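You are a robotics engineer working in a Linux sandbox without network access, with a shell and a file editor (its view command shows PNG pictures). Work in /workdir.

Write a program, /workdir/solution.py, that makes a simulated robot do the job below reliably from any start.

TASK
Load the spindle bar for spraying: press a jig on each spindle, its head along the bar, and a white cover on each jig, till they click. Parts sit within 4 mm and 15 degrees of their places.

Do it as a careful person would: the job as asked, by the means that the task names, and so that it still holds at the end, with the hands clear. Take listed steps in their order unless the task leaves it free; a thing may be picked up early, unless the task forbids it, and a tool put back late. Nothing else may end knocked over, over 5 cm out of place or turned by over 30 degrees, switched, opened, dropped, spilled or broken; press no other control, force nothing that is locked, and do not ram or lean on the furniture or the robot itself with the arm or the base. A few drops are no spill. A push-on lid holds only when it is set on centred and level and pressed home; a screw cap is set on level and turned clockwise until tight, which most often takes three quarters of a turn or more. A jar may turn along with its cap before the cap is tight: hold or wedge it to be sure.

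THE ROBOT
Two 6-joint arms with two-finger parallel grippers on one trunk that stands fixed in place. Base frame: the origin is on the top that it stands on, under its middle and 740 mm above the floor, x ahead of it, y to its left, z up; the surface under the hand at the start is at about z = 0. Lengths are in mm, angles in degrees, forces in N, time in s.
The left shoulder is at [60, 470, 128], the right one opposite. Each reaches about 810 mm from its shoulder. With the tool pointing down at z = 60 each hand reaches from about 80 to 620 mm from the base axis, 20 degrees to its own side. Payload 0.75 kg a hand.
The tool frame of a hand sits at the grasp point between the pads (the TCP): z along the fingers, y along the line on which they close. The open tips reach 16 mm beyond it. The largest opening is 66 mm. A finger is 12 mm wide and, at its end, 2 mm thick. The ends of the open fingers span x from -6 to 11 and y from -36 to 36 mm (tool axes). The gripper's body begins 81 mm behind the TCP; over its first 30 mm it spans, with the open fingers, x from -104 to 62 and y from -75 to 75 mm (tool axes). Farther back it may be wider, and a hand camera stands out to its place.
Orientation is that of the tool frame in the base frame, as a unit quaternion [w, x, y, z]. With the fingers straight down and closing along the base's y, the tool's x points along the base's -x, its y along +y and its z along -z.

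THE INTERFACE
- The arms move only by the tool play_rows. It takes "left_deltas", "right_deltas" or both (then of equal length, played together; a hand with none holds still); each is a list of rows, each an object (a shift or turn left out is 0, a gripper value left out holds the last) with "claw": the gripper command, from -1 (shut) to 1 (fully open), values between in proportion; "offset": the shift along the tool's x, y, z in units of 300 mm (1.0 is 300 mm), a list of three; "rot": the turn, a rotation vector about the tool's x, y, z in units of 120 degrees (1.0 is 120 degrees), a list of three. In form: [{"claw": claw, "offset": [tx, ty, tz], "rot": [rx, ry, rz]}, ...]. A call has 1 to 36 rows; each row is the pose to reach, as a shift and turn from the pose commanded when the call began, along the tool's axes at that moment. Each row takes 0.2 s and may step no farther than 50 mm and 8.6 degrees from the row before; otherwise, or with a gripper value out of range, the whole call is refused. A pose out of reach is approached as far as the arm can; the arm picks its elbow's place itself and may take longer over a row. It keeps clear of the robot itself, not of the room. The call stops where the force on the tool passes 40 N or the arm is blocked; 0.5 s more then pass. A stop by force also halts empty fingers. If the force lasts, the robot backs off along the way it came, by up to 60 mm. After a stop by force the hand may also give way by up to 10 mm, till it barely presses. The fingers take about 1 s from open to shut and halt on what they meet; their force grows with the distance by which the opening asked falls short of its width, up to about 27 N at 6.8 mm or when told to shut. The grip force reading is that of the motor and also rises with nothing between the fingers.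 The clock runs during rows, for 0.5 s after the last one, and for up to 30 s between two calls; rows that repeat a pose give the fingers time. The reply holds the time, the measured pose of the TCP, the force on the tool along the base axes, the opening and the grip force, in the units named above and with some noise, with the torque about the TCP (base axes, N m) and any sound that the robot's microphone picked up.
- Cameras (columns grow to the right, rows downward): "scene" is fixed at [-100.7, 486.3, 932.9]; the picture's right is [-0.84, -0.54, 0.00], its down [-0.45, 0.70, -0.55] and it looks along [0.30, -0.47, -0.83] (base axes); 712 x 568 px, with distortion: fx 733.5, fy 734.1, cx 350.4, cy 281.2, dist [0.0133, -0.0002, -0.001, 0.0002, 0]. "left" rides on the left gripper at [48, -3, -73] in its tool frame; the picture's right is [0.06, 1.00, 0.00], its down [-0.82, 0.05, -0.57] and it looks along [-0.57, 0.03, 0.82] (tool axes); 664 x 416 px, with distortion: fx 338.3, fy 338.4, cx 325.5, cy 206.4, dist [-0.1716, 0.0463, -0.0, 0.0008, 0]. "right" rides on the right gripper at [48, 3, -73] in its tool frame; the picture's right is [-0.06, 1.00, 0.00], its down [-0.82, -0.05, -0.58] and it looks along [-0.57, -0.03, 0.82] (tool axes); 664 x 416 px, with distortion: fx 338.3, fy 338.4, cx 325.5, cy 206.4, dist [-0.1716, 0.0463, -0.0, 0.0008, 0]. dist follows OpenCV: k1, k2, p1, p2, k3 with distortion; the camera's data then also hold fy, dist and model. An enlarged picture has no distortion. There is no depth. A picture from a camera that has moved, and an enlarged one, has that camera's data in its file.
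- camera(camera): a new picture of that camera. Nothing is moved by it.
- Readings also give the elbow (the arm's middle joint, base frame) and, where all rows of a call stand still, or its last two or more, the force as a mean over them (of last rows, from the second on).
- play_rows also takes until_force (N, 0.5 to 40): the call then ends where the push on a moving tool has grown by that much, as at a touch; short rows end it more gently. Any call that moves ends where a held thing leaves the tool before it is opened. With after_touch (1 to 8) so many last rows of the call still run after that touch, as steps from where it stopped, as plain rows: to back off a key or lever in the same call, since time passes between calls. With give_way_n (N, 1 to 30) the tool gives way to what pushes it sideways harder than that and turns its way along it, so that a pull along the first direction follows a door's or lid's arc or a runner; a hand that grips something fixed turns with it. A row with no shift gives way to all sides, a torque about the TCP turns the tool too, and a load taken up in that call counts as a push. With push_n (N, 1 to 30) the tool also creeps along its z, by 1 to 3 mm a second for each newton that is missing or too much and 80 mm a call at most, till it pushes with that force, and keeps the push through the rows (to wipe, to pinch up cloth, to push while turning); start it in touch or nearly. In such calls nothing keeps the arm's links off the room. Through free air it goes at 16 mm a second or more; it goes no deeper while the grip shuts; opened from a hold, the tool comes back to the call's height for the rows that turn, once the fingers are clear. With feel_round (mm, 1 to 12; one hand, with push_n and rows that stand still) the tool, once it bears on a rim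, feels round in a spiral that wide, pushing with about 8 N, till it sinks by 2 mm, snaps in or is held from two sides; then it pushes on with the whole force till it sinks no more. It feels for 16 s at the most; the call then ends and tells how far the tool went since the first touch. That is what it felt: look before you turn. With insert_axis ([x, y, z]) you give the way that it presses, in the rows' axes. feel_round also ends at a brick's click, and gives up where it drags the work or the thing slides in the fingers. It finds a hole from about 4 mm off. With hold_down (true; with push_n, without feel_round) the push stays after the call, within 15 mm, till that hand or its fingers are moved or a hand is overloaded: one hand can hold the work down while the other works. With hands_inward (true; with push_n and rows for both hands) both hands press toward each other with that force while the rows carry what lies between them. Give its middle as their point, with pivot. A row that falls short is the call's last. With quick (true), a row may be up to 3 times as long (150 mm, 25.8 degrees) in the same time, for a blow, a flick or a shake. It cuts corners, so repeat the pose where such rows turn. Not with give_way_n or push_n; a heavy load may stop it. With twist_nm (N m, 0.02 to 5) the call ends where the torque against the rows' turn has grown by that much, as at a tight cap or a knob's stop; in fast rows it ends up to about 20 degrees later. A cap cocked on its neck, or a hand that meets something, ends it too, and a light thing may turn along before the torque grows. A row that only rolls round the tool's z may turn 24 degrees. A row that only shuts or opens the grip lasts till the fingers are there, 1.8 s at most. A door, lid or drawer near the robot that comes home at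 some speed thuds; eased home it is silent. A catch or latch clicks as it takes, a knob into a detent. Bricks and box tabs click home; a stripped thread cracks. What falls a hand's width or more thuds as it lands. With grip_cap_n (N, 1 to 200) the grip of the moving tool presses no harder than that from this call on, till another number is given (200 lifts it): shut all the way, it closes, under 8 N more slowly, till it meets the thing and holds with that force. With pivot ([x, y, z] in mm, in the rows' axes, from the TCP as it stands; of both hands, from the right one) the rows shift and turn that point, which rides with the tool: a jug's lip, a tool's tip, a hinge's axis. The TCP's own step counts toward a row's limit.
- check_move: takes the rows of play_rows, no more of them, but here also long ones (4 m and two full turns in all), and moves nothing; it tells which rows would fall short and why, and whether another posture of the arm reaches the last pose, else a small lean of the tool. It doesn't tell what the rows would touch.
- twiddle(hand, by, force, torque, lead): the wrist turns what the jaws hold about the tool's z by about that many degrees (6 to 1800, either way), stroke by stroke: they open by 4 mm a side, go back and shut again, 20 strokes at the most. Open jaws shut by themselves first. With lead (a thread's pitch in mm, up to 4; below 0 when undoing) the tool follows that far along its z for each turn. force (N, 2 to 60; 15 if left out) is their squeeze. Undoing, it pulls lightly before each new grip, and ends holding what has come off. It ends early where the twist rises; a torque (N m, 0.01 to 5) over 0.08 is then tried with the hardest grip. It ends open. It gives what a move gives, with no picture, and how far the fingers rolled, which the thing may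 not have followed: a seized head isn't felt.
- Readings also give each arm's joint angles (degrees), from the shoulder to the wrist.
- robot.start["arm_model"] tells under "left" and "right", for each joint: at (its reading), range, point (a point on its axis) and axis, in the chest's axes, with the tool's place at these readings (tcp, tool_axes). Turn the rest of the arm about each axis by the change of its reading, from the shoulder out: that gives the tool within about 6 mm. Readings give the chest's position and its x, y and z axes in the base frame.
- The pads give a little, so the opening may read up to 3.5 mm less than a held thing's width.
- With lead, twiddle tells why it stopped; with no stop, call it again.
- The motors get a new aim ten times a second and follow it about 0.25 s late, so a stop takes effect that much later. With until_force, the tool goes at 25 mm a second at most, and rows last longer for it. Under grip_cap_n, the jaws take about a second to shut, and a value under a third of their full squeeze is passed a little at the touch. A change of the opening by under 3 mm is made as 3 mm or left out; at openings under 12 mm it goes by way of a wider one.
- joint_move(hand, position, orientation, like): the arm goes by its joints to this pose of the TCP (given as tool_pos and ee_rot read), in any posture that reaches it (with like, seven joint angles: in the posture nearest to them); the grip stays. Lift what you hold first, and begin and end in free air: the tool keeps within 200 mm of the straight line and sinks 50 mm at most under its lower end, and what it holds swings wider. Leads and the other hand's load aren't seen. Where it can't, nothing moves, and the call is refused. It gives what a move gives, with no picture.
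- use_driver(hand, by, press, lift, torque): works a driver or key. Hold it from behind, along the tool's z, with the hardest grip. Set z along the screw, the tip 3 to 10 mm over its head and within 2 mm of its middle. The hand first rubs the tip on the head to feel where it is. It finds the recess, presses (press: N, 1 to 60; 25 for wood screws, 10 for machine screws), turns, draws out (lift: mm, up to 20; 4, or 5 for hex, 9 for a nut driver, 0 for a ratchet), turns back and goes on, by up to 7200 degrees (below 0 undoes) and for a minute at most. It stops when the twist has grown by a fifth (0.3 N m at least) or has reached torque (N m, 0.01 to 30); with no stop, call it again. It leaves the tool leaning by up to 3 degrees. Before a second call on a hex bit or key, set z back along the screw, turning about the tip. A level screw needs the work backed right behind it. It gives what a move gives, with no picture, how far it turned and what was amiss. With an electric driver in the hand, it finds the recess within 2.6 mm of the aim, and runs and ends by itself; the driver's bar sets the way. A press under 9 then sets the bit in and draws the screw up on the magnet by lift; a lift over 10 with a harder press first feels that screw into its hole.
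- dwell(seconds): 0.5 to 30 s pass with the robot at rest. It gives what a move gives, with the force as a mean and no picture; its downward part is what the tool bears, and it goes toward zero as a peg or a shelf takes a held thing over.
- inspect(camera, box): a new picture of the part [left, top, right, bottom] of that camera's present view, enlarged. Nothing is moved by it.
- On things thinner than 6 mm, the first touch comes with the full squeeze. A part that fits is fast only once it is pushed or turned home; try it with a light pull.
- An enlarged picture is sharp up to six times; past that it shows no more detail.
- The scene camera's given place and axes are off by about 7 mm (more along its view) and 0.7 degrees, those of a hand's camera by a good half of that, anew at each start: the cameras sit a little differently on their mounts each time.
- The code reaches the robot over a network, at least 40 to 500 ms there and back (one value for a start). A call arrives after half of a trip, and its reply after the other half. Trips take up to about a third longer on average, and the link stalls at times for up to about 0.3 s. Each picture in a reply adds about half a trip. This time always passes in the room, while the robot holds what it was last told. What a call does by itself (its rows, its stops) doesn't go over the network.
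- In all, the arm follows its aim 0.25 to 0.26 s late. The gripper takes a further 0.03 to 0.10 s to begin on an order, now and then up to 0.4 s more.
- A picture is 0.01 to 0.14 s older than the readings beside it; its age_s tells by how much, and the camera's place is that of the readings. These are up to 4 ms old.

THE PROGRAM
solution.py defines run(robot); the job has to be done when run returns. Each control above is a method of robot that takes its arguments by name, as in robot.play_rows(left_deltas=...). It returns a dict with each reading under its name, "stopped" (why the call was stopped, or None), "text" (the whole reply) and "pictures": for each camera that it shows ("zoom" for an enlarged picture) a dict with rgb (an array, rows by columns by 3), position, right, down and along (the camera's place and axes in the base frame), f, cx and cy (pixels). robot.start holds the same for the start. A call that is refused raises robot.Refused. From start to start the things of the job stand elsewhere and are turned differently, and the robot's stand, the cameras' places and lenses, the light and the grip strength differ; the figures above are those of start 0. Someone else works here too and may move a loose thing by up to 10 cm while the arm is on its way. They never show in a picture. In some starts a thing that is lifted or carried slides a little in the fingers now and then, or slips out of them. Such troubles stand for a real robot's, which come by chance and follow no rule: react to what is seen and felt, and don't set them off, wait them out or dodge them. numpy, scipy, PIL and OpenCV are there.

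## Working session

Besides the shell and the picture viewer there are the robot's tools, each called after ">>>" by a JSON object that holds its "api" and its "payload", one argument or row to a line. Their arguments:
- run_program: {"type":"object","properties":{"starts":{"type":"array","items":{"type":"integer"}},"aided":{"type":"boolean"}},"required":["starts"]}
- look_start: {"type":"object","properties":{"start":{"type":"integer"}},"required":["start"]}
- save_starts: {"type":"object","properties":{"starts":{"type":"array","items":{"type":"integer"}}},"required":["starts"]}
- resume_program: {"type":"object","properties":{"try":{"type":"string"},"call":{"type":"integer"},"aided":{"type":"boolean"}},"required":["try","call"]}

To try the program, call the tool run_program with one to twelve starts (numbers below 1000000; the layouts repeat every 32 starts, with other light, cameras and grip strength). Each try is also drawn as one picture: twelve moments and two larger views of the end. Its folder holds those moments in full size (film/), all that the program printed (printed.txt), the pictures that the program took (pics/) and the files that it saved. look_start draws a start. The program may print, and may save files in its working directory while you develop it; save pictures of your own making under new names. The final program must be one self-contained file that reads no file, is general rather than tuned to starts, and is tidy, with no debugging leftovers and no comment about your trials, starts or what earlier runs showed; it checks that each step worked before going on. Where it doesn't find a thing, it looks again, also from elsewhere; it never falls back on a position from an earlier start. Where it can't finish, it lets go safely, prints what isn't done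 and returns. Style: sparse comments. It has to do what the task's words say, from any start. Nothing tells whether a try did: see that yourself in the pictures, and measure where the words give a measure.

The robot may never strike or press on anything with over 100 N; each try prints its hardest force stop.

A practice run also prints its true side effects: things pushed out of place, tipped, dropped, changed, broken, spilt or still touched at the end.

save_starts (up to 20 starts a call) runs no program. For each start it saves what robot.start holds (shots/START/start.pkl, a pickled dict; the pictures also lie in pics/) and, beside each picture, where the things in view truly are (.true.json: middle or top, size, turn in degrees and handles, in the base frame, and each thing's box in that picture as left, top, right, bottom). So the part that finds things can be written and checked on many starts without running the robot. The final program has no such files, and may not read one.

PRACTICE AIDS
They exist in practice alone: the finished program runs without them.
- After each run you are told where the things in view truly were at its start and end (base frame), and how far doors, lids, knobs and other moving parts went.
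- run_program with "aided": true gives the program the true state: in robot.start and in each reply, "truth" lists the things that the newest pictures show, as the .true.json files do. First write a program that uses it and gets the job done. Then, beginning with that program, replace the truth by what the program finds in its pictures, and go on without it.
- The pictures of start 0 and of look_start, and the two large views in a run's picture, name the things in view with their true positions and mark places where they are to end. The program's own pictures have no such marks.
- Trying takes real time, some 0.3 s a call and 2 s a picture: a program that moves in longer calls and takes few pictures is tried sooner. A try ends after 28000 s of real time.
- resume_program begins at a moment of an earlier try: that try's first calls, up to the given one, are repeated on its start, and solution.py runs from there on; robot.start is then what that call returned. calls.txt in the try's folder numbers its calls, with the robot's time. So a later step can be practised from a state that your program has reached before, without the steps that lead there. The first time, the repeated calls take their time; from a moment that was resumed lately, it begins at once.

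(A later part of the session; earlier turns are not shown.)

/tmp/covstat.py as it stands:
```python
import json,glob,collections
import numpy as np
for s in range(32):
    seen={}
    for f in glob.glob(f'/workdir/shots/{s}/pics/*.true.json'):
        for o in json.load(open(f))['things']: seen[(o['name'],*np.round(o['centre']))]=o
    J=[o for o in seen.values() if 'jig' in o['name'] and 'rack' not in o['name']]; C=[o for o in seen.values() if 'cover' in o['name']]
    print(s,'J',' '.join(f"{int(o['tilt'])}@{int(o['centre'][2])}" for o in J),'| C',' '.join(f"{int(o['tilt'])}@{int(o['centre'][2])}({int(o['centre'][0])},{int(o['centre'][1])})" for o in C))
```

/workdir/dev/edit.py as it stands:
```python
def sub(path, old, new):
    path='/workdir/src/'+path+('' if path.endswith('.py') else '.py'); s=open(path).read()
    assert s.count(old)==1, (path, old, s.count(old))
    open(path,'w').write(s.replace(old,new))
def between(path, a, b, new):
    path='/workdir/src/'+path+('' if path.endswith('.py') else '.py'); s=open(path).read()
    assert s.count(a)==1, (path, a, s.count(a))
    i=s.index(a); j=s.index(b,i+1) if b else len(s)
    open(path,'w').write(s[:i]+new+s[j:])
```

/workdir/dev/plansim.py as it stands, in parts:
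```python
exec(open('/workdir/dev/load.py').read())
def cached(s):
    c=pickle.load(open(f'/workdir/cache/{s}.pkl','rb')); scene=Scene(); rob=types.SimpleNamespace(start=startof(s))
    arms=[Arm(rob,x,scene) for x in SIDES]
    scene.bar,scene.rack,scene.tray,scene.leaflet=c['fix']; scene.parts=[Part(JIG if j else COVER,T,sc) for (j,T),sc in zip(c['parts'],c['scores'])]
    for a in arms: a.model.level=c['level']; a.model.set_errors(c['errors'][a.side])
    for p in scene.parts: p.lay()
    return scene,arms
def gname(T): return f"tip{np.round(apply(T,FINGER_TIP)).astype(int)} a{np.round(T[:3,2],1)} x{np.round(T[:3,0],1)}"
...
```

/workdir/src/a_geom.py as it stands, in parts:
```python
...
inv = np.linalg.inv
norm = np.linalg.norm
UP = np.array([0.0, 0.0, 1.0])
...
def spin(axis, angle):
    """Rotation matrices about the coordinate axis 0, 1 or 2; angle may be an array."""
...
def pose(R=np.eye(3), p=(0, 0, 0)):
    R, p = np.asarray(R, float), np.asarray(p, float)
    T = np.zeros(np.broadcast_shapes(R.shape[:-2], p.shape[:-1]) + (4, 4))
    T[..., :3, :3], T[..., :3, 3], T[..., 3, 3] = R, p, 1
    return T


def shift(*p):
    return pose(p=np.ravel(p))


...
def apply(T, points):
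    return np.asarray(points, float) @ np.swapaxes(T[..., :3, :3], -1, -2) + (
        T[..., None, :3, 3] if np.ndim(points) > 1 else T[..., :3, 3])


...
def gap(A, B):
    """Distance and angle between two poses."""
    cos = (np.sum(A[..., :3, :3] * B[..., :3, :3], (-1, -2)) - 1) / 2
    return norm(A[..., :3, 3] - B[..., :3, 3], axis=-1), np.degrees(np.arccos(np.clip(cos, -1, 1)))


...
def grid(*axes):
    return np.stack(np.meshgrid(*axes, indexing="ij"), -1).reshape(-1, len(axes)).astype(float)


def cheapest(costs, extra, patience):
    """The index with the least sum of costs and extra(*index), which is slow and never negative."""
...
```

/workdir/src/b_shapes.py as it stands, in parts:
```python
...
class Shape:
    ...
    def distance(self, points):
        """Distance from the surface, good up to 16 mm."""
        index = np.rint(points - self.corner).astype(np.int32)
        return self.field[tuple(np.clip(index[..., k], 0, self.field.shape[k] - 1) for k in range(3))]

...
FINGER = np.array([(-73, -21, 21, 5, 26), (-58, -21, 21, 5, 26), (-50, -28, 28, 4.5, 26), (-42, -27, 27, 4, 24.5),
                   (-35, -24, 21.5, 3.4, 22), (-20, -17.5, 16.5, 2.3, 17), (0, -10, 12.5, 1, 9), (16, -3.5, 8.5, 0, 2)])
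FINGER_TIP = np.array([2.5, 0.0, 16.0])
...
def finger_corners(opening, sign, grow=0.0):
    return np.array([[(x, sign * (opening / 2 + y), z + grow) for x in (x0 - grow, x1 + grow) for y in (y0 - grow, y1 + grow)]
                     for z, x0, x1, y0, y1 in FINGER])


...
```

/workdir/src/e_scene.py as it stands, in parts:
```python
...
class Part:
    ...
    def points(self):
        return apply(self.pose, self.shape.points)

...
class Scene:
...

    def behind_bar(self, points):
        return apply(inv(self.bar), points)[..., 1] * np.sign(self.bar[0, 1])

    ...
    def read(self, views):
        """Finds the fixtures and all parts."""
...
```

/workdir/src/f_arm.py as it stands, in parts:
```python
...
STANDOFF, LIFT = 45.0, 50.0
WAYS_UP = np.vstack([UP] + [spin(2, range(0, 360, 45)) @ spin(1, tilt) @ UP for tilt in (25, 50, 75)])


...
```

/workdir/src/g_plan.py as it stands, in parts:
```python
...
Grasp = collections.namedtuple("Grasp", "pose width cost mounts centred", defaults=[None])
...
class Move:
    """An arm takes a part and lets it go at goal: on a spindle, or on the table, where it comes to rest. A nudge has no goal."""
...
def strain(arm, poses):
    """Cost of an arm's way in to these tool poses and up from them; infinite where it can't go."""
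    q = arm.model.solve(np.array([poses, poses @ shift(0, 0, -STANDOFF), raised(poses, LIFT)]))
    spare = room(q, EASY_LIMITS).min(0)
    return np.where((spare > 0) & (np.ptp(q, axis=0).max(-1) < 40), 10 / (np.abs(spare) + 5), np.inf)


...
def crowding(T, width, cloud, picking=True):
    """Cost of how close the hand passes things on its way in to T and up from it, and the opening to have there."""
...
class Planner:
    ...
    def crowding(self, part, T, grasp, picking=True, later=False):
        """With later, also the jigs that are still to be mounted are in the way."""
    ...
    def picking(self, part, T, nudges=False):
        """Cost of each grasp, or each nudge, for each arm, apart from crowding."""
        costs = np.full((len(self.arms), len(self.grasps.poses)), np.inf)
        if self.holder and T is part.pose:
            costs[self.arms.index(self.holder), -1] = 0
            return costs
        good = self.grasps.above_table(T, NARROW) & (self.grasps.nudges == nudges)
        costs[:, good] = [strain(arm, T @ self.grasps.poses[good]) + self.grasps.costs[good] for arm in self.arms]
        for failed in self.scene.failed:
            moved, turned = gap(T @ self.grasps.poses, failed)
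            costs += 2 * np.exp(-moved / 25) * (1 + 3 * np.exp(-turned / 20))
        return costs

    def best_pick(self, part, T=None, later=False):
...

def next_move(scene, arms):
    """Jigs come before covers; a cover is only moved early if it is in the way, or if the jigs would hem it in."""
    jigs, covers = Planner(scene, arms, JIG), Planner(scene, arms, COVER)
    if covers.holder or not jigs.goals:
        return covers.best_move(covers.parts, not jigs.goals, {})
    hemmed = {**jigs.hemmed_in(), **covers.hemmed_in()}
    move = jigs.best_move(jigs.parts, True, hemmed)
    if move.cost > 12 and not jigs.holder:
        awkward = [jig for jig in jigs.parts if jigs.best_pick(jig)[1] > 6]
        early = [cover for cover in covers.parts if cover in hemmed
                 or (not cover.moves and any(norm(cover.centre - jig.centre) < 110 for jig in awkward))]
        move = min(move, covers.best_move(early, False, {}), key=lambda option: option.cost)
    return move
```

```bash
cd /workdir; python dev/covstat.py runs/033_start119 | cut -c1-200; tail -12 runs/033_start99/log.txt | cut -c1-200; python - <<'E'
import cv2
im=cv2.imread('/workdir/runs/033_start99/film.png'); cv2.imwrite('/workdir/v/a.jpg',im[600:])
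E
```

```text
== runs/033_start119
lj [163,190,9] -> 4 c3.9 tip[0,-2,25] a[0.0,-0.9,-0.5] ex0.81 op10.7/12 @1 RP
lj [384,89,9] -> 225.,83.3,0.,1.,0.1 c10.9 tip[0,-3,50] a[0.0,-1.0,-0.2] ex0.84 op10.0/10.5 @17
lj [495,21,45] -> 163.3,-95.,0.,-1.,0. c18.1 tip[0,3,33] a[0.0,1.0,0.3] ex0.75 op10.7/12 @21
rj [120,-120,10] -> 2 c2.1 tip[0,5,22] a[0.0,0.7,-0.7] ex0.8 op10.7/12 @25 THUD T:Trouble stopped in row 8 (right hand): the held thin S
rj [487,14,48] -> 335.,-236.7,0.,1.,0.1 c8.6 tip[0,-3,27] a[0.0,-1.0,0.3] ex0.72 op10.7/12 @28
rc [394,-151,12] -> 360.,-280.,1.,0.,0. c23.6 tip[0,0,-1] a[-0.5,0.8,-0.3] ex0.95 op33.7/33.2 @44
lj [217,231,10] -> 145.,243.3,0.,-1.,0. c8.8 tip[-1,2,25] a[-0.2,0.9,-0.5] ex0.8 op11.1/12 @55 T:Trouble stopped in row 7 (left hand): the held thing S
lj [145,228,10] -> 145.,243.3,0.,-1.,0. c7.4 tip[0,6,23] a[0.0,0.9,-0.5] ex0.83 op10.7/12 @58
rc [361,-279,36] -> 1 c2.7 tip[-3,0,-4] a[-0.5,0.0,-0.9] ex0.73 op23.7/24.2 @67 seatT
rc [329,-79,19] -> 0 c6.1 tip[-1,0,0] a[-0.3,0.0,-1.0] ex0.71 op23.7/24.2 @73 seatT
lc [146,77,12] -> 120.,40.,-1.,0.,0. c8.5 tip[4,-7,1] a[0.5,-0.9,-0.0] ex0.97 op28.1/28.8 @79
rc [120,40,36] -> 2 c1.7 tip[3,0,-4] a[0.5,0.0,-0.9] ex0.61 op23.7/24.2 @83 seatT
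rc [172,-215,12] -> 120.,-200.,1.,0.,0. c9.2 tip[-4,-8,1] a[-0.5,-0.9,-0.0] ex0.95 op28.1/28.8 @89
lc [120,-200,36] -> 3 c1.8 tip[-3,0,-4] a[-0.5,0.0,-0.9] ex0.83 op23.7/24.2 @93 seatT
lc [111,-39,12] -> 120.,40.,1.,0.,0. c10.5 tip[8,8,1] a[-0.5,0.9,-0.0] ex0.93 op28.1/28.8 @99
lc [120,40,36] -> 4 c1.6 tip[-3,0,-4] a[-0.5,0.0,-0.9] ex0.77 op23.7/24.2 @103 seatT
lc [279,5,12] -> 240.,40.,1.,0.,0. c15.7 tip[-4,8,1] a[-0.5,0.9,-0.0] ex0.91 T:Trouble stopped in row 4 (left hand): the force on t S
lc [279,5,12] -> 240.,40.,-1.,0.,0. c18.8 tip[-10,-9,1] a[0.3,-1.0,-0.0] ex0.9 op28.9/28.8 @111 T:NoWay out of reach  @113 RP
lc [240,40,12] -> 240.,40.,-1.,0.,0. c13.0 tip[4,-7,1] a[0.5,-0.9,-0.0] ex0.96 op28.1/28.8 @116
lc [240,40,36] -> 5 c2.2 tip[5,0,-3] a[0.7,0.0,-0.7] ex0.84 op23.7/24.2 @120 seatT S
   down [ 0.2 -0.2  1.6 -0.2  0.1 -0.2] F [1.6 0.1 2. ]
   !! left ['heard: snap'] None 1505.8
   F 4 [ 2.2 -1.6  6.7] -2.2
   pushed [-0.3 -0.6 -0.3 -0.5  0.4 -0.1] F [ 0.5 -0.6 -0.8]
 seat True [-0.5 -0.1  2.6 -1.5 -0.9 -0.7] 0.83
[107]  spindle 0 [ 0.  -0.1  4.3 -1.8 -0.4  0.4] 0.44 [-0.3  0.3 -1.7  0.5  0.  -0.1] 0.71
  spindle 1 [-0.   0.1  4.8 -1.7 -0.4  2.9] 0.44 [-0.3  0.2 -1.3  1.2 -0.1  2.5] 0.72
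  spindle 2 [-0.8 -0.1  4.6 -2.1  2.4 -0.8] 0.43 [-0.2  0.  -1.   1.8 -0.2 -0.2] 0.68
  spindle 3 [-0.1 -0.1  2.9 -1.7  1.7 -1.9] 0.41 [-0.1  0.1 -1.   2.2  0.2 -1.1] 0.66
  spindle 4 [ 0.5 -0.1  5.8 -1.7 -0.3  1.4] 0.39 [ 0.   0.2 -0.7  2.1  0.2 -0.6] 0.74
  spindle 5 [ 1.4 -0.4  5.5 -1.5 -2.2  0.9] 0.4 [ 0.4 -0.1 -0.7  2.4 -0.  -2. ] 0.74
SURVEY 26 j20.68 j30.66 j10.72 j40.74 j50.74 j00.71 c10.72 c40.74 c00.71 c20.68 c50.74 c30.66
```

View /workdir/v/a.jpg

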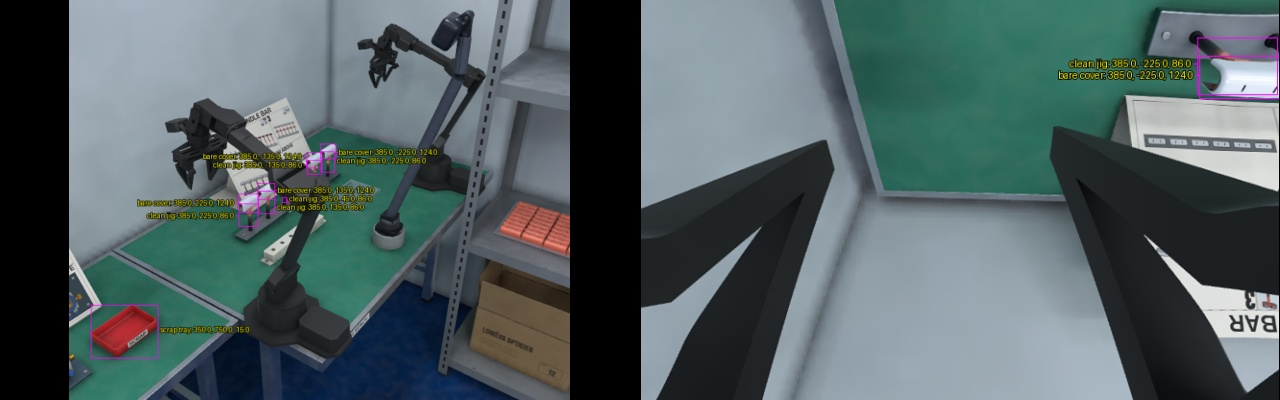

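>>> {"api": "run_program", "payload": {
  "starts": [104,108,113,115,120,122]
}}

```text
start 104: the program ran to its end; ended at 1547 s after 880 calls; force stops 0; side effects: none; picture: runs/034_start104/film.png
truly, at the start (base frame, mm): clean jig middle [246.0, 361.0, 8.0], turned 160.0 degrees; clean jig middle [168.0, 199.0, 8.0], turned 8.0 degrees; clean jig middle [357.0, 211.0, 9.0], turned -2.0 degrees; clean jig middle [381.0, 44.0, 8.0], turned -12.0 degrees; clean jig middle [402.0, 285.0, 50.0], turned -149.0 degrees; clean jig middle [382.0, 148.0, 18.0], turned 127.0 degrees; bare cover middle [114.0, 94.0, 12.0], turned -171.0 degrees; bare cover middle [477.0, -298.0, 12.0], turned -145.0 degrees; bare cover middle [243.0, 0.0, 12.0], turned -7.0 degrees; bare cover middle [107.0, -12.0, 12.0], turned -160.0 degrees; bare cover middle [131.0, -212.0, 12.0], turned -74.0 degrees; bare cover middle [215.0, 66.0, 12.0], turned 11.0 degrees; supply blister tray middle [285.0, -120.0, 8.0], turned -90.0 degrees; leaflet middle [582.0, 85.0, 133.0], turned -97.0 degrees; scrap tray middle [400.0, 800.0, 15.0], turned -90.0 degrees
truly, at the end (base frame, mm): clean jig middle [435.0, -85.0, 86.0], turned 89.0 degrees; clean jig middle [435.0, 95.0, 86.0], turned 89.0 degrees; clean jig middle [435.0, 185.0, 86.0], turned 89.0 degrees; clean jig middle [435.0, -175.0, 86.0], turned 91.0 degrees; clean jig middle [435.0, 5.0, 86.0], turned -90.0 degrees; clean jig middle [435.0, 275.0, 86.0], turned 89.0 degrees; bare cover middle [435.0, -175.0, 124.0], turned 90.0 degrees; bare cover middle [435.0, 5.0, 124.0], turned 90.0 degrees; bare cover middle [435.0, 185.0, 124.0], turned -91.0 degrees; bare cover middle [435.0, -85.0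, 124.0], turned 90.0 degrees; bare cover middle [435.0, 95.0, 124.0], turned 90.0 degrees; bare cover middle [435.0, 275.0, 124.0], turned 90.0 degrees
Trouble: a jig isn't where it was
All six jigs and covers are home.

start 108: the program ran to its end; ended at 1105 s after 709 calls; force stops 0; side effects: none; picture: runs/034_start108/film.png
truly, at the start (base frame, mm): clean jig middle [200.0, 339.0, 8.0], turned -3.0 degrees; clean jig middle [159.0, 66.0, 8.0], turned -113.0 degrees; clean jig middle [355.0, 43.0, 8.0], turned 170.0 degrees; clean jig middle [220.0, 44.0, 8.0], turned 143.0 degrees; clean jig middle [187.0, 192.0, 8.0], turned -136.0 degrees; clean jig middle [378.0, 220.0, 8.0], turned -5.0 degrees; bare cover middle [327.0, -79.0, 20.0], turned -90.0 degrees; bare cover middle [383.0, -122.0, 12.0], turned -97.0 degrees; bare cover middle [285.0, -79.0, 20.0], turned -90.0 degrees; bare cover middle [351.0, -259.0, 12.0], turned 180.0 degrees; bare cover middle [177.0, -38.0, 12.0], turned 66.0 degrees; bare cover middle [152.0, -151.0, 12.0], turned 72.0 degrees; supply blister tray middle [285.0, -120.0, 8.0], turned -90.0 degrees; leaflet middle [600.0, -28.0, 133.0], turned -85.0 degrees
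truly, at the end (base frame, mm): clean jig middle [435.0, 5.0, 86.0], turned 91.0 degrees; clean jig middle [435.0, 275.0, 86.0], turned 91.0 degrees; clean jig middle [435.0, 95.0, 86.0], turned 89.0 degrees; clean jig middle [435.0, -175.0, 86.0], turned 91.0 degrees; clean jig middle [435.0, -85.0, 86.0], turned 93.0 degrees; clean jig middle [435.0, 185.0, 86.0], turned 90.0 degrees; bare cover middle [435.0, -175.0, 124.0], turned 90.0 degrees; bare cover middle [435.0, 5.0, 124.0], turned 91.0 degrees; bare cover middle [435.0, 95.0, 124.0], turned -90.0 degrees; bare cover middle [435.0, -85.0, 124.0], turned -88.0 degrees; bare cover middle [435.0, 275.0, 124.0], turned 90.0 degrees; bare cover middle [435.0, 185.0, 124.0], turned 90.0 degrees
All six jigs and covers are home.

start 113: the program ran to its end; ended at 1438 s after 891 calls; force stops 0; side effects: none; picture: runs/034_start113/film.png
truly, at the start (base frame, mm): clean jig middle [150.0, 223.0, 8.0], turned 59.0 degrees; clean jig middle [381.0, 268.0, 8.0], turned -169.0 degrees; clean jig middle [358.0, 186.0, 22.0], turned 44.0 degrees; clean jig middle [123.0, -24.0, 8.0], turned 161.0 degrees; clean jig middle [344.0, 367.0, 8.0], turned 174.0 degrees; clean jig middle [360.0, 116.0, 8.0], turned -13.0 degrees; bare cover middle [180.0, 102.0, 12.0], turned 108.0 degrees; bare cover middle [106.0, -216.0, 12.0], turned -38.0 degrees; bare cover middle [236.0, 13.0, 12.0], turned -22.0 degrees; bare cover middle [384.0, -61.0, 12.0], turned -87.0 degrees; bare cover middle [367.0, -299.0, 12.0], turned 132.0 degrees; bare cover middle [131.0, -112.0, 12.0], turned 169.0 degrees; supply blister tray middle [285.0, -120.0, 8.0], turned -90.0 degrees; leaflet middle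 [589.0, 58.0, 133.0], turned -97.0 degrees
truly, at the end (base frame, mm): clean jig middle [435.0, 185.0, 86.0], turned 90.0 degrees; clean jig middle [435.0, 275.0, 86.0], turned 91.0 degrees; clean jig middle [435.0, -85.0, 86.0], turned -90.0 degrees; clean jig middle [435.0, -175.0, 86.0], turned 93.0 degrees; clean jig middle [435.0, 5.0, 86.0], turned 89.0 degrees; clean jig middle [435.0, 95.0, 86.0], turned 91.0 degrees; bare cover middle [435.0, -85.0, 124.0], turned 90.0 degrees; bare cover middle [435.0, 275.0, 124.0], turned -89.0 degrees; bare cover middle [435.0, -175.0, 124.0], turned 92.0 degrees; bare cover middle [435.0, 5.0, 124.0], turned 90.0 degrees; bare cover middle [435.0, 185.0, 124.0], turned -90.0 degrees
Trouble: stopped in row 6 (left hand): the held thing left the tool; the commanded pose is now the measured one
Trouble: stopped in row 7 (left hand): the held thing left the tool; the commanded pose is now the measured one
All six jigs and covers are home.

start 115: the program ran to its end; ended at 1274 s after 802 calls; force stops 0; side effects: none; picture: runs/034_start115/film.png
truly, at the start (base frame, mm): clean jig middle [236.0, 110.0, 40.0], turned -40.0 degrees; clean jig middle [462.0, 346.0, 10.0], turned 143.0 degrees; clean jig middle [331.0, 371.0, 8.0], turned 33.0 degrees; clean jig middle [172.0, 210.0, 22.0], turned -54.0 degrees; clean jig middle [103.0, 194.0, 8.0], turned 0.0 degrees; clean jig middle [160.0, -6.0, 8.0], turned 125.0 degrees; bare cover middle [270.0, -36.0, 12.0], turned 79.0 degrees; bare cover middle [126.0, -314.0, 12.0], turned -7.0 degrees; bare cover middle [224.0, -332.0, 12.0], turned -131.0 degrees; bare cover middle [317.0, 116.0, 12.0], turned -79.0 degrees; bare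 cover middle [132.0, -81.0, 12.0], turned 81.0 degrees; bare cover middle [72.0, -229.0, 12.0], turned 95.0 degrees; leaflet middle [564.0, -59.0, 133.0], turned -88.0 degrees; supply blister tray middle [235.0, -170.0, 8.0], turned -90.0 degrees
truly, at the end (base frame, mm): clean jig middle [385.0, -135.0, 86.0], turned -90.0 degrees; clean jig middle [385.0, 135.0, 86.0], turned -91.0 degrees; clean jig middle [385.0, 225.0, 86.0], turned 88.0 degrees; clean jig middle [385.0, -45.0, 86.0], turned -91.0 degrees; clean jig middle [385.0, 45.0, 86.0], turned 88.0 degrees; clean jig middle [385.0, -225.0, 86.0], turned 91.0 degrees; bare cover middle [385.0, -135.0, 124.0], turned 90.0 degrees; bare cover middle [385.0, 45.0, 124.0], turned 89.0 degrees; bare cover middle [385.0, -45.0, 124.0], turned 90.0 degrees; bare cover middle [385.0, -225.0, 124.0], turned -90.0 degrees; bare cover middle [385.0, 225.0, 124.0], turned 89.0 degrees; bare cover middle [385.0, 135.0, 124.0], turned 90.0 degrees; scrap tray middle [350.0, 750.0, 15.0], turned -90.0 degrees
All six jigs and covers are home.

start 120: the program ran to its end; ended at 1745 s after 928 calls; force stops 0; side effects: none; picture: runs/034_start120/film.png
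truly, at the start (base frame, mm): clean jig middle [91.0, 157.0, 8.0], turned -180.0 degrees; clean jig middle [454.0, 354.0, 10.0], turned 134.0 degrees; clean jig middle [174.0, -5.0, 8.0], turned 14.0 degrees; clean jig middle [164.0, 305.0, 8.0], turned -156.0 degrees; clean jig middle [294.0, 335.0, 8.0], turned 166.0 degrees; clean jig middle [367.0, 178.0, 19.0], turned -88.0 degrees; bare cover middle [302.0, -24.0, 12.0], turned 18.0 degrees; bare cover middle [171.0, -324.0, 12.0], turned -120.0 degrees; bare cover middle [56.0, -156.0, 12.0], turned -48.0 degrees; bare cover middle [468.0, -249.0, 12.0], turned 75.0 degrees; bare cover middle [159.0, 68.0, 12.0], turned 178.0 degrees; bare cover middle [193.0, -210.0, 20.0], turned -90.0 degrees; supply blister tray middle [235.0, -170.0, 8.0], turned -90.0 degrees; leaflet middle [555.0, 38.0, 133.0], turned -95.0 degrees
truly, at the end (base frame, mm): clean jig middle [385.0, 225.0, 86.0], turned 90.0 degrees; clean jig middle [385.0, 45.0, 86.0], turned -90.0 degrees; clean jig middle [385.0, -135.0, 86.0], turned 90.0 degrees; clean jig middle [385.0, -225.0, 86.0], turned 89.0 degrees; clean jig middle [385.0, -45.0, 86.0], turned 90.0 degrees; clean jig middle [385.0, 135.0, 86.0], turned 91.0 degrees; bare cover middle [385.0, 45.0, 124.0], turned -90.0 degrees; bare cover middle [385.0, -135.0, 124.0], turned 90.0 degrees; bare cover middle [385.0, 225.0, 124.0], turned 89.0 degrees; bare cover middle [385.0, -45.0, 124.0], turned 90.0 degrees; bare cover middle [385.0, 135.0, 124.0], turned 90.0 degrees; bare cover middle [385.0, -225.0, 124.0], turned 90.0 degrees; scrap tray middle [350.0, 750.0, 15.0], turned -90.0 degrees
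Trouble: the fingers didn't close on a jig as planned
Trouble: a cover isn't where it was
All six jigs and covers are home.

start 122: the program ran to its end; ended at 1414 s after 906 calls; force stops 0; side effects: none; picture: runs/034_start122/film.png
truly, at the start (base frame, mm): clean jig middle [145.0, 232.0, 8.0], turned 167.0 degrees; clean jig middle [397.0, 259.0, 18.0], turned 113.0 degrees; clean jig middle [233.0, 37.0, 8.0], turned 118.0 degrees; clean jig middle [412.0, 381.0, 8.0], turned 16.0 degrees; clean jig middle [375.0, 55.0, 8.0], turned 0.0 degrees; bare cover middle [376.0, -139.0, 12.0], turned 77.0 degrees; bare cover middle [257.0, -2.0, 12.0], turned 171.0 degrees; bare cover middle [410.0, -265.0, 12.0], turned -39.0 degrees; bare cover middle [283.0, -285.0, 12.0], turned 157.0 degrees; bare cover middle [139.0, -181.0, 12.0], turned -5.0 degrees; supply blister tray middle [285.0, -120.0, 8.0], turned -90.0 degrees; leaflet middle [610.0, -67.0, 133.0], turned -88.0 degrees
truly, at the end (base frame, mm): clean jig middle [435.0, 275.0, 86.0], turned 89.0 degrees; clean jig middle [435.0, 5.0, 86.0], turned 89.0 degrees; clean jig middle [435.0, -175.0, 86.0], turned 91.0 degrees; clean jig middle [435.0, -85.0, 86.0], turned 95.0 degrees; clean jig middle [435.0, 95.0, 86.0], turned 89.0 degrees; clean jig middle [435.0, 185.0, 86.0], turned 89.0 degrees; bare cover middle [435.0, 275.0, 124.0], turned 90.0 degrees; bare cover middle [435.0, 5.0, 124.0], turned 90.0 degrees; bare cover middle [435.0, 185.0, 124.0], turned 90.0 degrees; bare cover middle [435.0, -175.0, 124.0], turned -90.0 degrees; bare cover middle [435.0, -85.0, 124.0], turned 94.0 degrees; bare cover middle [435.0, 95.0, 124.0], turned 90.0 degrees
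Trouble: a jig isn't where it was
All six jigs and covers are home.
```

```bash
cd /workdir; tail -7 runs/034_start113/log.txt | cut -c1-200
```

```text
[103]  spindle 0 [ 0.4 -0.6  5.4 -1.7 -1.5  2.4] 0.41 [ 0.3 -0.3 -0.6  1.2  0.1  2.2] 0.69
  spindle 1 [  -0.4    0.3    5.2   -2.9    1.9 -178. ] 0.38 [-0.1  0.  -0.6 -1.3  0.2 -0.1] 0.62
  spindle 2 [ 1.  -0.8  2.1 -1.7 -1.8  2.8] 0.41 [ 0.4 -0.1 -0.9  2.5 -0.2  1.2] 0.62
  spindle 3 [ 0.3 -0.6  2.  -1.9 -0.4  1.7] 0.47 [ 0.5  0.2 -0.8  0.9 -0.1  0.8] 0.66
  spindle 4 [ 0.1 -0.6  1.4 -1.9  0.4  0.2] 0.49 [ 0.5  0.2 -0.8  1.4  0.1 -0. ] 0.7
  spindle 5 [ 0.5 -0.6  1.4 -1.8 -0.7  0.7] 0.48 [-0.1 -0.2 -1.3  0.4  0.1 -0. ] 0.72
SURVEY 26 j50.72 j00.69 j40.70 j30.66 j10.62 j20.62 c10.62 c50.72 c20.62 c40.70 c30.66 c00.69
```

>>> {"api": "run_program", "payload": {
  "starts": [123,125,126,107,98,124]
}}

```text
start 123: the program ran to its end; ended at 1281 s after 758 calls; force stops 0; side effects: none; picture: runs/035_start123/film.png
truly, at the start (base frame, mm): clean jig middle [371.0, 27.0, 8.0], turned -35.0 degrees; clean jig middle [377.0, 322.0, 8.0], turned 143.0 degrees; clean jig middle [225.0, 183.0, 8.0], turned -31.0 degrees; clean jig middle [312.0, 79.0, 33.0], turned -174.0 degrees; clean jig middle [355.0, 382.0, 8.0], turned 171.0 degrees; clean jig middle [127.0, 191.0, 8.0], turned 3.0 degrees; bare cover middle [185.0, 25.0, 12.0], turned -95.0 degrees; bare cover middle [384.0, -108.0, 12.0], turned -95.0 degrees; bare cover middle [151.0, -154.0, 12.0], turned 57.0 degrees; bare cover middle [261.0, 3.0, 12.0], turned -168.0 degrees; bare cover middle [243.0, -79.0, 20.0], turned -90.0 degrees; bare cover middle [375.0, -281.0, 12.0], turned -37.0 degrees; supply blister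 tray middle [285.0, -120.0, 8.0], turned -90.0 degrees; leaflet middle [581.0, 59.0, 133.0], turned -95.0 degrees
truly, at the end (base frame, mm): clean jig middle [435.0, 5.0, 86.0], turned 89.0 degrees; clean jig middle [435.0, 185.0, 86.0], turned 90.0 degrees; clean jig middle [435.0, 275.0, 86.0], turned 90.0 degrees; clean jig middle [435.0, -175.0, 86.0], turned -91.0 degrees; clean jig middle [435.0, 95.0, 86.0], turned 90.0 degrees; clean jig middle [435.0, -85.0, 86.0], turned 90.0 degrees; bare cover middle [435.0, 5.0, 124.0], turned 90.0 degrees; bare cover middle [435.0, 95.0, 124.0], turned 90.0 degrees; bare cover middle [435.0, 185.0, 124.0], turned 89.0 degrees; bare cover middle [435.0, 275.0, 124.0], turned 90.0 degrees; bare cover middle [435.0, -175.0, 124.0], turned 90.0 degrees; bare cover middle [435.0, -85.0, 124.0], turned -90.0 degrees
Trouble: a cover isn't where it was
All six jigs and covers are home.

start 125: the program ran to its end; ended at 1133 s after 626 calls; force stops 0; side effects: none; picture: runs/035_start125/film.png
truly, at the start (base frame, mm): clean jig middle [143.0, 309.0, 8.0], turned 42.0 degrees; clean jig middle [123.0, 81.0, 8.0], turned 164.0 degrees; clean jig middle [316.0, 228.0, 8.0], turned -18.0 degrees; clean jig middle [312.0, 23.0, 10.0], turned -59.0 degrees; clean jig middle [323.0, 351.0, 8.0], turned -1.0 degrees; clean jig middle [200.0, -18.0, 8.0], turned 86.0 degrees; bare cover middle [128.0, -262.0, 12.0], turned 64.0 degrees; bare cover middle [244.0, -342.0, 12.0], turned -96.0 degrees; bare cover middle [102.0, -55.0, 12.0], turned -117.0 degrees; bare cover middle [245.0, -202.0, 20.0], turned -89.0 degrees; bare cover middle [202.0, -121.0, 20.0], turned -89.0 degrees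; bare cover middle [203.0, -202.0, 20.0], turned -89.0 degrees; supply blister tray middle [245.0, -161.0, 8.0], turned -89.0 degrees; leaflet middle [536.0, -78.0, 133.0], turned -89.0 degrees
truly, at the end (base frame, mm): clean jig middle [385.0, 225.0, 86.0], turned 89.0 degrees; clean jig middle [385.0, -45.0, 86.0], turned 89.0 degrees; clean jig middle [385.0, 45.0, 86.0], turned 89.0 degrees; clean jig middle [385.0, -225.0, 86.0], turned 90.0 degrees; clean jig middle [385.0, 135.0, 86.0], turned 90.0 degrees; clean jig middle [385.0, -135.0, 86.0], turned 90.0 degrees; bare cover middle [385.0, 135.0, 124.0], turned 90.0 degrees; bare cover middle [385.0, 45.0, 124.0], turned 89.0 degrees; bare cover middle [385.0, 225.0, 124.0], turned 90.0 degrees; bare cover middle [385.0, -45.0, 124.0], turned 90.0 degrees; bare cover middle [385.0, -225.0, 124.0], turned 90.0 degrees; bare cover middle [385.0, -135.0, 124.0], turned 90.0 degrees; scrap tray middle [350.0, 750.0, 15.0], turned -90.0 degrees
Trouble: no free way
All six jigs and covers are home.

start 126: the program ran to its end; ended at 1195 s after 770 calls; force stops 0; side effects: none; picture: runs/035_start126/film.png
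truly, at the start (base frame, mm): clean jig middle [153.0, 277.0, 8.0], turned 165.0 degrees; clean jig middle [284.0, 295.0, 40.0], turned -16.0 degrees; clean jig middle [380.0, 38.0, 8.0], turned -173.0 degrees; clean jig middle [150.0, 103.0, 8.0], turned -26.0 degrees; clean jig middle [381.0, 170.0, 8.0], turned -22.0 degrees; clean jig middle [363.0, 368.0, 8.0], turned 144.0 degrees; bare cover middle [327.0, -79.0, 20.0], turned -90.0 degrees; bare cover middle [381.0, -198.0, 12.0], turned 84.0 degrees; bare cover middle [282.0, 30.0, 12.0], turned 63.0 degrees; bare cover middle [163.0, -138.0, 12.0], turned -63.0 degrees; bare cover middle [139.0, -33.0, 12.0], turned -129.0 degrees; bare cover middle [304.0, -274.0, 12.0], turned -26.0 degrees; supply blister tray middle [285.0, -120.0, 8.0], turned -90.0 degrees; leaflet middle [584.0, -74.0, 133.0], turned -87.0 degrees
truly, at the end (base frame, mm): clean jig middle [435.0, 185.0, 86.0], turned 89.0 degrees; clean jig middle [435.0, -85.0, 86.0], turned -90.0 degrees; clean jig middle [435.0, 5.0, 86.0], turned 89.0 degrees; clean jig middle [435.0, -175.0, 86.0], turned 91.0 degrees; clean jig middle [435.0, 95.0, 86.0], turned 89.0 degrees; clean jig middle [435.0, 275.0, 86.0], turned 90.0 degrees; bare cover middle [435.0, -175.0, 124.0], turned -90.0 degrees; bare cover middle [435.0, 185.0, 124.0], turned -90.0 degrees; bare cover middle [435.0, 275.0, 124.0], turned -90.0 degrees; bare cover middle [435.0, 95.0, 124.0], turned 89.0 degrees; bare cover middle [435.0, -85.0, 124.0], turned 90.0 degrees; bare cover middle [435.0, 5.0, 124.0], turned -91.0 degrees
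Trouble: stopped in row 17 (right hand): the held thing left the tool; the commanded pose is now the measured one
All six jigs and covers are home.

start 107: the program ran to its end; ended at 1851 s after 1036 calls; force stops 0; side effects: none; picture: runs/035_start107/film.png
truly, at the start (base frame, mm): clean jig middle [145.0, -11.0, 8.0], turned 77.0 degrees; clean jig middle [159.0, 77.0, 8.0], turned 67.0 degrees; clean jig middle [166.0, 249.0, 8.0], turned -109.0 degrees; clean jig middle [174.0, 325.0, 8.0], turned 176.0 degrees; clean jig middle [459.0, -121.0, 44.0], turned 94.0 degrees; clean jig middle [53.0, -167.0, 8.0], turned -168.0 degrees; bare cover middle [338.0, -350.0, 12.0], turned -148.0 degrees; bare cover middle [116.0, -321.0, 12.0], turned 170.0 degrees; bare cover middle [66.0, 133.0, 12.0], turned -46.0 degrees; bare cover middle [222.0, -26.0, 12.0], turned -94.0 degrees; bare cover middle [193.0, -129.0, 20.0], turned -90.0 degrees; bare cover middle [302.0, -27.0, 12.0], turned 149.0 degrees; supply blister tray middle [235.0, -170.0, 8.0], turned -90.0 degrees; leaflet middle [537.0, 16.0, 133.0], turned -87.0 degrees
truly, at the end (base frame, mm): clean jig middle [385.0, 45.0, 86.0], turned 90.0 degrees; clean jig middle [385.0, 225.0, 86.0], turned 90.0 degrees; clean jig middle [385.0, 135.0, 86.0], turned 90.0 degrees; clean jig middle [385.0, -45.0, 86.0], turned 89.0 degrees; clean jig middle [385.0, -135.0, 86.0], turned -89.0 degrees; clean jig middle [385.0, -225.0, 86.0], turned 91.0 degrees; bare cover middle [385.0, 45.0, 124.0], turned -90.0 degrees; bare cover middle [385.0, 135.0, 124.0], turned 90.0 degrees; bare cover middle [385.0, -45.0, 124.0], turned -90.0 degrees; bare cover middle [385.0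, -135.0, 124.0], turned 90.0 degrees; bare cover middle [385.0, -225.0, 124.0], turned -89.0 degrees; bare cover middle [385.0, 225.0, 124.0], turned 90.0 degrees; scrap tray middle [350.0, 750.0, 15.0], turned -90.0 degrees
Trouble: stopped in row 8 (left hand): the held thing left the tool; the commanded pose is now the measured one
Trouble: stopped in row 14 (right hand): the held thing left the tool; the commanded pose is now the measured one
All six jigs and covers are home.

start 98: the program ran to its end; ended at 1530 s after 897 calls; force stops 0; side effects: none; picture: runs/035_start98/film.png
truly, at the start (base frame, mm): clean jig middle [434.0, 204.0, 30.0], turned -95.0 degrees; clean jig middle [441.0, 358.0, 50.0], turned -149.0 degrees; clean jig middle [376.0, 35.0, 8.0], turned -162.0 degrees; clean jig middle [189.0, 19.0, 8.0], turned -26.0 degrees; clean jig middle [142.0, 289.0, 8.0], turned 62.0 degrees; clean jig middle [376.0, 124.0, 15.0], turned 134.0 degrees; bare cover middle [162.0, 57.0, 12.0], turned -122.0 degrees; bare cover middle [177.0, -88.0, 12.0], turned -101.0 degrees; bare cover middle [285.0, 12.0, 12.0], turned 94.0 degrees; bare cover middle [335.0, -194.0, 20.0], turned -86.0 degrees; bare cover middle [219.0, -227.0, 12.0], turned 84.0 degrees; bare cover middle [293.0, -197.0, 20.0], turned -86.0 degrees; supply blister tray middle [332.0, -153.0, 8.0], turned -86.0 degrees; leaflet middle [588.0, 62.0, 133.0], turned -86.0 degrees
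truly, at the end (base frame, mm): clean jig middle [435.0, 185.0, 86.0], turned -90.0 degrees; clean jig middle [435.0, -175.0, 86.0], turned 91.0 degrees; clean jig middle [435.0, 95.0, 86.0], turned 88.0 degrees; clean jig middle [435.0, -85.0, 86.0], turned 89.0 degrees; clean jig middle [435.0, 5.0, 86.0], turned 89.0 degrees; clean jig middle [435.0, 275.0, 86.0], turned 89.0 degrees; bare cover middle [435.0, -85.0, 124.0], turned 89.0 degrees; bare cover middle [435.0, 5.0, 124.0], turned 90.0 degrees; bare cover middle [435.0, 185.0, 124.0], turned 90.0 degrees; bare cover middle [435.0, -175.0, 124.0], turned 90.0 degrees; bare cover middle [435.0, 275.0, 124.0], turned 89.0 degrees; bare cover middle [435.0, 95.0, 124.0], turned -90.0 degrees
All six jigs and covers are home.

start 124: the program ran to its end; ended at 1514 s after 758 calls; force stops 0; side effects: none; picture: runs/035_start124/film.png
truly, at the start (base frame, mm): clean jig middle [468.0, 173.0, 29.0], turned 147.0 degrees; clean jig middle [375.0, 258.0, 8.0], turned -27.0 degrees; clean jig middle [298.0, -30.0, 8.0], turned -177.0 degrees; clean jig middle [218.0, 4.0, 8.0], turned -6.0 degrees; clean jig middle [172.0, 48.0, 8.0], turned 150.0 degrees; clean jig middle [210.0, 340.0, 8.0], turned 125.0 degrees; bare cover middle [159.0, -200.0, 12.0], turned -47.0 degrees; bare cover middle [360.0, -24.0, 12.0], turned -26.0 degrees; bare cover middle [262.0, -353.0, 12.0], turned 4.0 degrees; bare cover middle [285.0, -210.0, 20.0], turned -90.0 degrees; bare cover middle [226.0, 186.0, 12.0], turned -77.0 degrees; bare cover middle [144.0, -91.0, 12.0], turned -22.0 degrees; leaflet middle [587.0, 109.0, 133.0], turned -89.0 degrees; supply blister tray middle [285.0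, -170.0, 8.0], turned -90.0 degrees
truly, at the end (base frame, mm): clean jig middle [435.0, 135.0, 86.0], turned 88.0 degrees; clean jig middle [435.0, 45.0, 86.0], turned 89.0 degrees; clean jig middle [435.0, -225.0, 86.0], turned 91.0 degrees; clean jig middle [435.0, -135.0, 86.0], turned 91.0 degrees; clean jig middle [435.0, 225.0, 86.0], turned 89.0 degrees; clean jig middle [435.0, -45.0, 86.0], turned 89.0 degrees; bare cover middle [435.0, 225.0, 124.0], turned 90.0 degrees; bare cover middle [435.0, -135.0, 124.0], turned 90.0 degrees; bare cover middle [435.0, -45.0, 124.0], turned -91.0 degrees; bare cover middle [435.0, 45.0, 124.0], turned 90.0 degrees; bare cover middle [435.0, -225.0, 124.0], turned 90.0 degrees; bare cover middle [435.0, 135.0, 124.0], turned 90.0 degrees; scrap tray middle [400.0, 750.0, 15.0], turned -90.0 degrees
All six jigs and covers are home.
```

```bash
cd /workdir && cp -r src old/src_035 && sed -n 80,144p src/a_geom.py && python - <<'E'
import sys; sys.path.insert(0,'/workdir/dev')
from edit import *
sub('g_plan','''def next_move(scene, arms):''','''def crossings(part, other, ways):
    """For each way: through how many of the other's points the part cuts at worst if it goes there."""
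    paths = ways[:, None, None] * np.arange(4, 34, 3)[:, None, None]
    return (part.shape.distance(apply(inv(part.pose), other.points - paths)) < 1.2).sum(2).max(1)


def spreading(scene, arms, part):
    """For a part that is caught in another: a move that sets the shut fingers between them, so that opening slides them apart."""
    near = [other for other in scene.loose if other is not part and norm(other.centre - part.centre) < 100]
    other = next((other for other in near if crossings(part, other, WAYS_UP[:17]).min() > 4), None)
    if other is None:
        return None
    contact = other.points[np.argsort(part.shape.distance(apply(inv(part.pose), other.points)))[:30]].mean(0)
    frames = pose(spin(2, np.arange(0, 360, 10)), contact * [1, 1, 0])      # the part is to slide along their y
    cuts = crossings(part, other, frames[:, :3, 1])
    steps = grid(np.arange(-45, 46, 2), (3, 7, 11), (-25, 0, 25), (0, 180))
    hands = pose(spin(1, 180 + steps[:, 2]) @ spin(2, steps[:, 3]), steps[:, [0, 0, 1]] * [1, 0, 1]) @ shift(-FINGER_TIP)

    def play(points, sign):
        """How far the fingers may go along y till they first touch these points, and till they bear on them."""
        x, _, z = np.moveaxis(apply(inv(hands), points), -1, 0)
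        x0, x1, y1 = (np.interp(z, FINGER[:, 0], FINGER[:, k]) for k in (1, 2, 4))
        return [np.partition(np.where((z < 16 + wider) & (x > x0 - wider) & (x < x1 + wider), sign * points[:, 1] - y1, 99), count)[:, count]
                for wider, count in ((2, 0), (-1.5, 3))]

    poses, costs = [], []
    for k in np.argsort(cuts)[:6]:
        (ahead, firm_ahead), (behind, firm_behind) = (play(apply(inv(frames[k]), one.points), sign) for one, sign in ((part, 1), (other, -1)))
        free, stroke = ahead + behind, 66 - firm_ahead - firm_behind
        poses.append(frames[k] @ pose(p=np.outer(ahead - behind, [0, 0.5, 0])) @ hands)
        costs.append(np.where((free > 2) & (stroke > 25), cuts[k] / 4 + np.abs(steps[:, 0]) / 8 - stroke / 4 + np.maximum(0, 8 - free), np.inf))
    poses, costs = np.vstack(poses), np.hstack(costs)
    costs = np.array([strain(arm, poses) + costs for arm in arms]) + scene.reluctance(poses)
    cloud = scene.cloud(part, other)
    index, cost = cheapest(costs, lambda _, k: crowding(poses[k], 54, cloud)[0], 100)
    log('  spread', other.centre, np.sort(cuts)[:6], index, cost, index and gname(poses[index[1]]), index and poses[index[1]][:3, 1])  #dev
    return index and Move(cost, arms[index[0]], part, Grasp(inv(part.pose) @ poses[index[1]], 0, 0, False))


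def next_move(scene, arms):''')
sub('g_plan','''        for failed in self.scene.failed:
            moved, turned = gap(T @ self.grasps.poses, failed)
            costs += 2 * np.exp(-moved / 25) * (1 + 3 * np.exp(-turned / 20))
        return costs
''','''        return costs + self.scene.reluctance(T @ self.grasps.poses)
''')
sub('e_scene','''    def behind_bar(self, points):''','''    def reluctance(self, poses):
        """Cost of tool poses that are like those that went wrong."""
        gaps = (gap(poses, failed) for failed in self.failed)
        return sum(2 * np.exp(-moved / 25) * (1 + 3 * np.exp(-turned / 20)) for moved, turned in gaps)

    def behind_bar(self, points):''')
sub('f_arm','''WAYS_UP = np.vstack([UP] + [spin(2, range(0, 360, 45)) @ spin(1, tilt) @ UP for tilt in (25, 50, 75)])
''','''WAYS_UP = np.vstack([UP] + [spin(2, range(0, 360, 45)) @ spin(1, tilt) @ UP for tilt in (25, 50, 75)])
''')
E
cat > dev/spread.py <<'E'
exec(open('/workdir/dev/plansim.py').read().split("if __name__")[0])
log=print
ims=[]
for s in map(int,sys.argv[1:]):
    scene,arms=cached(s)
    for p in scene.loose:
        t=time.time(); m=spreading(scene,arms,p)
        if m:
            print(s,p.centre,m.arm.side,m.cost,time.time()-t)
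            T=p.pose@m.grasp.pose; im=np.full((400,400,3),255,np.uint8); c=T[:2,3]
            px=lambda q:(int(200+2.2*(q[0]-c[0])),int(200-2.2*(q[1]-c[1])))
            for o in scene.parts:
                for q in o.points: cv2.circle(im,px(q),1,(200,80,0) if o is p else (0,0,220),-1)
            for q in scene.cloud(*scene.parts): cv2.circle(im,px(q),1,(120,120,120),-1)
            for sg in (-1,1):
                for sec in finger_corners(0,sg)[-2:]: cv2.polylines(im,[cv2.convexHull(np.int32([px(q) for q in apply(T,sec)]))],True,(0,160,0),1)
            ims.append(im)
ims+=[ims[0]*0]*(-len(ims)%4)
cv2.imwrite('/workdir/v/a.jpg',np.vstack([np.hstack(ims[k:k+4]) for k in range(0,len(ims),4)]))
E
python dev/spread.py 4 25 1 7 10 17 31
```

```text
    t = np.asarray(fractions, float)[:, None]
    turn = Rotation.from_rotvec(t * np.radians(rotvec(A[:3, :3].T @ B[:3, :3]))).as_matrix()
    return pose(A[:3, :3] @ turn, A[:3, 3] + t * (B[:3, 3] - A[:3, 3]))


def grid(*axes):
    return np.stack(np.meshgrid(*axes, indexing="ij"), -1).reshape(-1, len(axes)).astype(float)


def cheapest(costs, extra, patience):
    """The index with the least sum of costs and extra(*index), which is slow and never negative."""
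    best, least = None, np.inf
    for flat in np.argsort(costs, axis=None)[:patience]:
        index = np.unravel_index(flat, costs.shape)
        if costs[index] >= least - 0.2:
            break
        total = costs[index] + extra(*index)
        if total < least:
            best, least = index, total
    return best, least


# ---------------------------------------------------------------- kinematics

SHOULDER = {"left": np.array([60.0, 470.0, 128.0]), "right": np.array([60.0, -470.0, 128.0])}
UPPER_ARM, UPPER_BEND, FOREARM, HAND = 305.85, 11.227, 300.0, 199.744
# The upper arm may not lean far back: a wall and a shelf stand close to the bench.
LIMITS = np.array([[-150, 150], [-26, 66], [20, 165], [-160, 160], [14, 120], [-166, 166]], float)
WRIST_TO_TOOL = np.array([[0.0, 0, 1], [0, 1, 0], [-1, 0, 0]])


def forward(side, q):
    """Tool pose, elbow and wrist point for joint angles q (..., 6)."""
    q = np.asarray(q, float)
    swing = spin(2, q[..., 0])
    elbow = SHOULDER[side] + UPPER_ARM * (swing @ spin(1, q[..., 1] + UPPER_BEND))[..., 2]
    R = swing @ spin(1, q[..., 1] + q[..., 2] - 90)
    wrist = elbow + FOREARM * R[..., 0]
    R = R @ spin(0, q[..., 3]) @ spin(1, q[..., 4]) @ spin(0, q[..., 5])
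    return pose(R @ WRIST_TO_TOOL, wrist + HAND * R[..., 0]), elbow, wrist


def inverse(side, T):
    """Joint angles (elbow up, wrist bent down) for tool poses; beyond the limits where out of reach."""
    w = T[..., :3, 3] - HAND * T[..., :3, 2] - SHOULDER[side]
    d = np.clip(norm(w, axis=-1), 50, UPPER_ARM + FOREARM - 0.01)
    lift = np.degrees(np.arccos((UPPER_ARM ** 2 + d * d - FOREARM ** 2) / (2 * UPPER_ARM * d)))
    knee = np.degrees(np.arccos((UPPER_ARM ** 2 + FOREARM ** 2 - d * d) / (2 * UPPER_ARM * FOREARM)))
    q1 = np.degrees(np.arctan2(w[..., 1], w[..., 0]))
    q2 = np.degrees(np.arctan2(np.hypot(w[..., 0], w[..., 1]), w[..., 2])) - lift - UPPER_BEND
    q3 = 180 - knee + UPPER_BEND
    M = np.swapaxes(spin(2, q1) @ spin(1, q2 + q3 - 90), -1, -2) @ T[..., :3, :3] @ WRIST_TO_TOOL.T
    q4 = np.degrees(np.arctan2(M[..., 1, 0], -M[..., 2, 0]))
    q5 = np.degrees(np.arccos(np.clip(M[..., 0, 0], -1, 1)))
    q6 = np.degrees(np.arctan2(M[..., 0, 1], M[..., 0, 2]))
    return np.stack([q1, q2, q3, q4, q5, q6], -1)


def room(q, limits=LIMITS):
    """How far these joint angles are from the limits; below 0 where out of reach."""
    q, swing = np.array(q), np.radians(q[..., 0])
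    q[..., 1] *= np.where(q[..., 1] < 0, np.maximum(np.abs(np.cos(swing)), np.abs(np.sin(swing))), 1)
    return np.minimum(q - limits[:, 0], limits[:, 1] - q).min(-1)


  spread [113.38 133.76  11.98] [45 46 47 47 47 47] None inf None None
  spread [107.24 159.58   9.02] [33 35 39 39 41 41] None inf None None
  spread [451.26 421.22   9.02] [54 57 58 58 61 62] (np.int64(0), np.int64(1645)) 9.98913292184852 tip[419 491   7] a[-0.4  0.1 -0.9] x[-0.9  0.3  0.4] [0.34 0.94 0.  ]
25 [433.66 403.2   18.72] left 9.98913292184852 0.5397684574127197
  spread [433.66 403.2   18.72] [73 74 74 76 78 79] (np.int64(0), np.int64(1666)) 13.157814400055239 tip[419 488   7] a[-0.4  0.1 -0.9] x[-0.9  0.3  0.4] [0.34 0.94 0.  ]
25 [451.26 421.22   9.02] left 13.157814400055239 0.5199234485626221
  spread [252.28 415.45   9.02] [ 7 13 13 13 18 28] (np.int64(0), np.int64(1010)) -2.208230510497059 tip[275 429   3] a[ 0. -0. -1.] x[-0.6  0.8 -0. ] [0.77 0.64 0.  ]
1 [291.44 407.62   9.02] left -2.208230510497059 0.5282759666442871
  spread [ 126.33 -128.94    9.02] [15 15 15 15 15 15] (np.int64(1), np.int64(3236)) -4.283859561360096 tip[ 108 -139   11] a[-0. -0. -1.] x[ 0.9  0.3 -0. ] [ 0.34 -0.94  0.  ]
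7 [ 148.16 -165.84   12.1 ] right -4.283859561360096 0.47228503227233887
  spread [301.21 253.25  29.7 ] [117 117 117 119 119 121] (np.int64(0), np.int64(752)) 22.937203743336376 tip[345 308  11] a[ 0.  0. -1.] x[-1.  0. -0.] [0. 1. 0.]
10 [332.67 320.72   9.02] left 22.937203743336376 0.5514018535614014
  spread [357.22 187.38  21.9 ] [0 0 0 0 0 0] (np.int64(0), np.int64(647)) -9.115566236433795 tip[294 218  11] a[-0.1 -0.4 -0.9] x[ 0.3  0.9 -0.4] [ 0.94 -0.34 -0.  ]
17 [360.45 116.06   9.02] left -9.115566236433795 0.7162964344024658
  spread [328.1  367.49  19.54] [63 64 64 66 68 68] None inf None None
```

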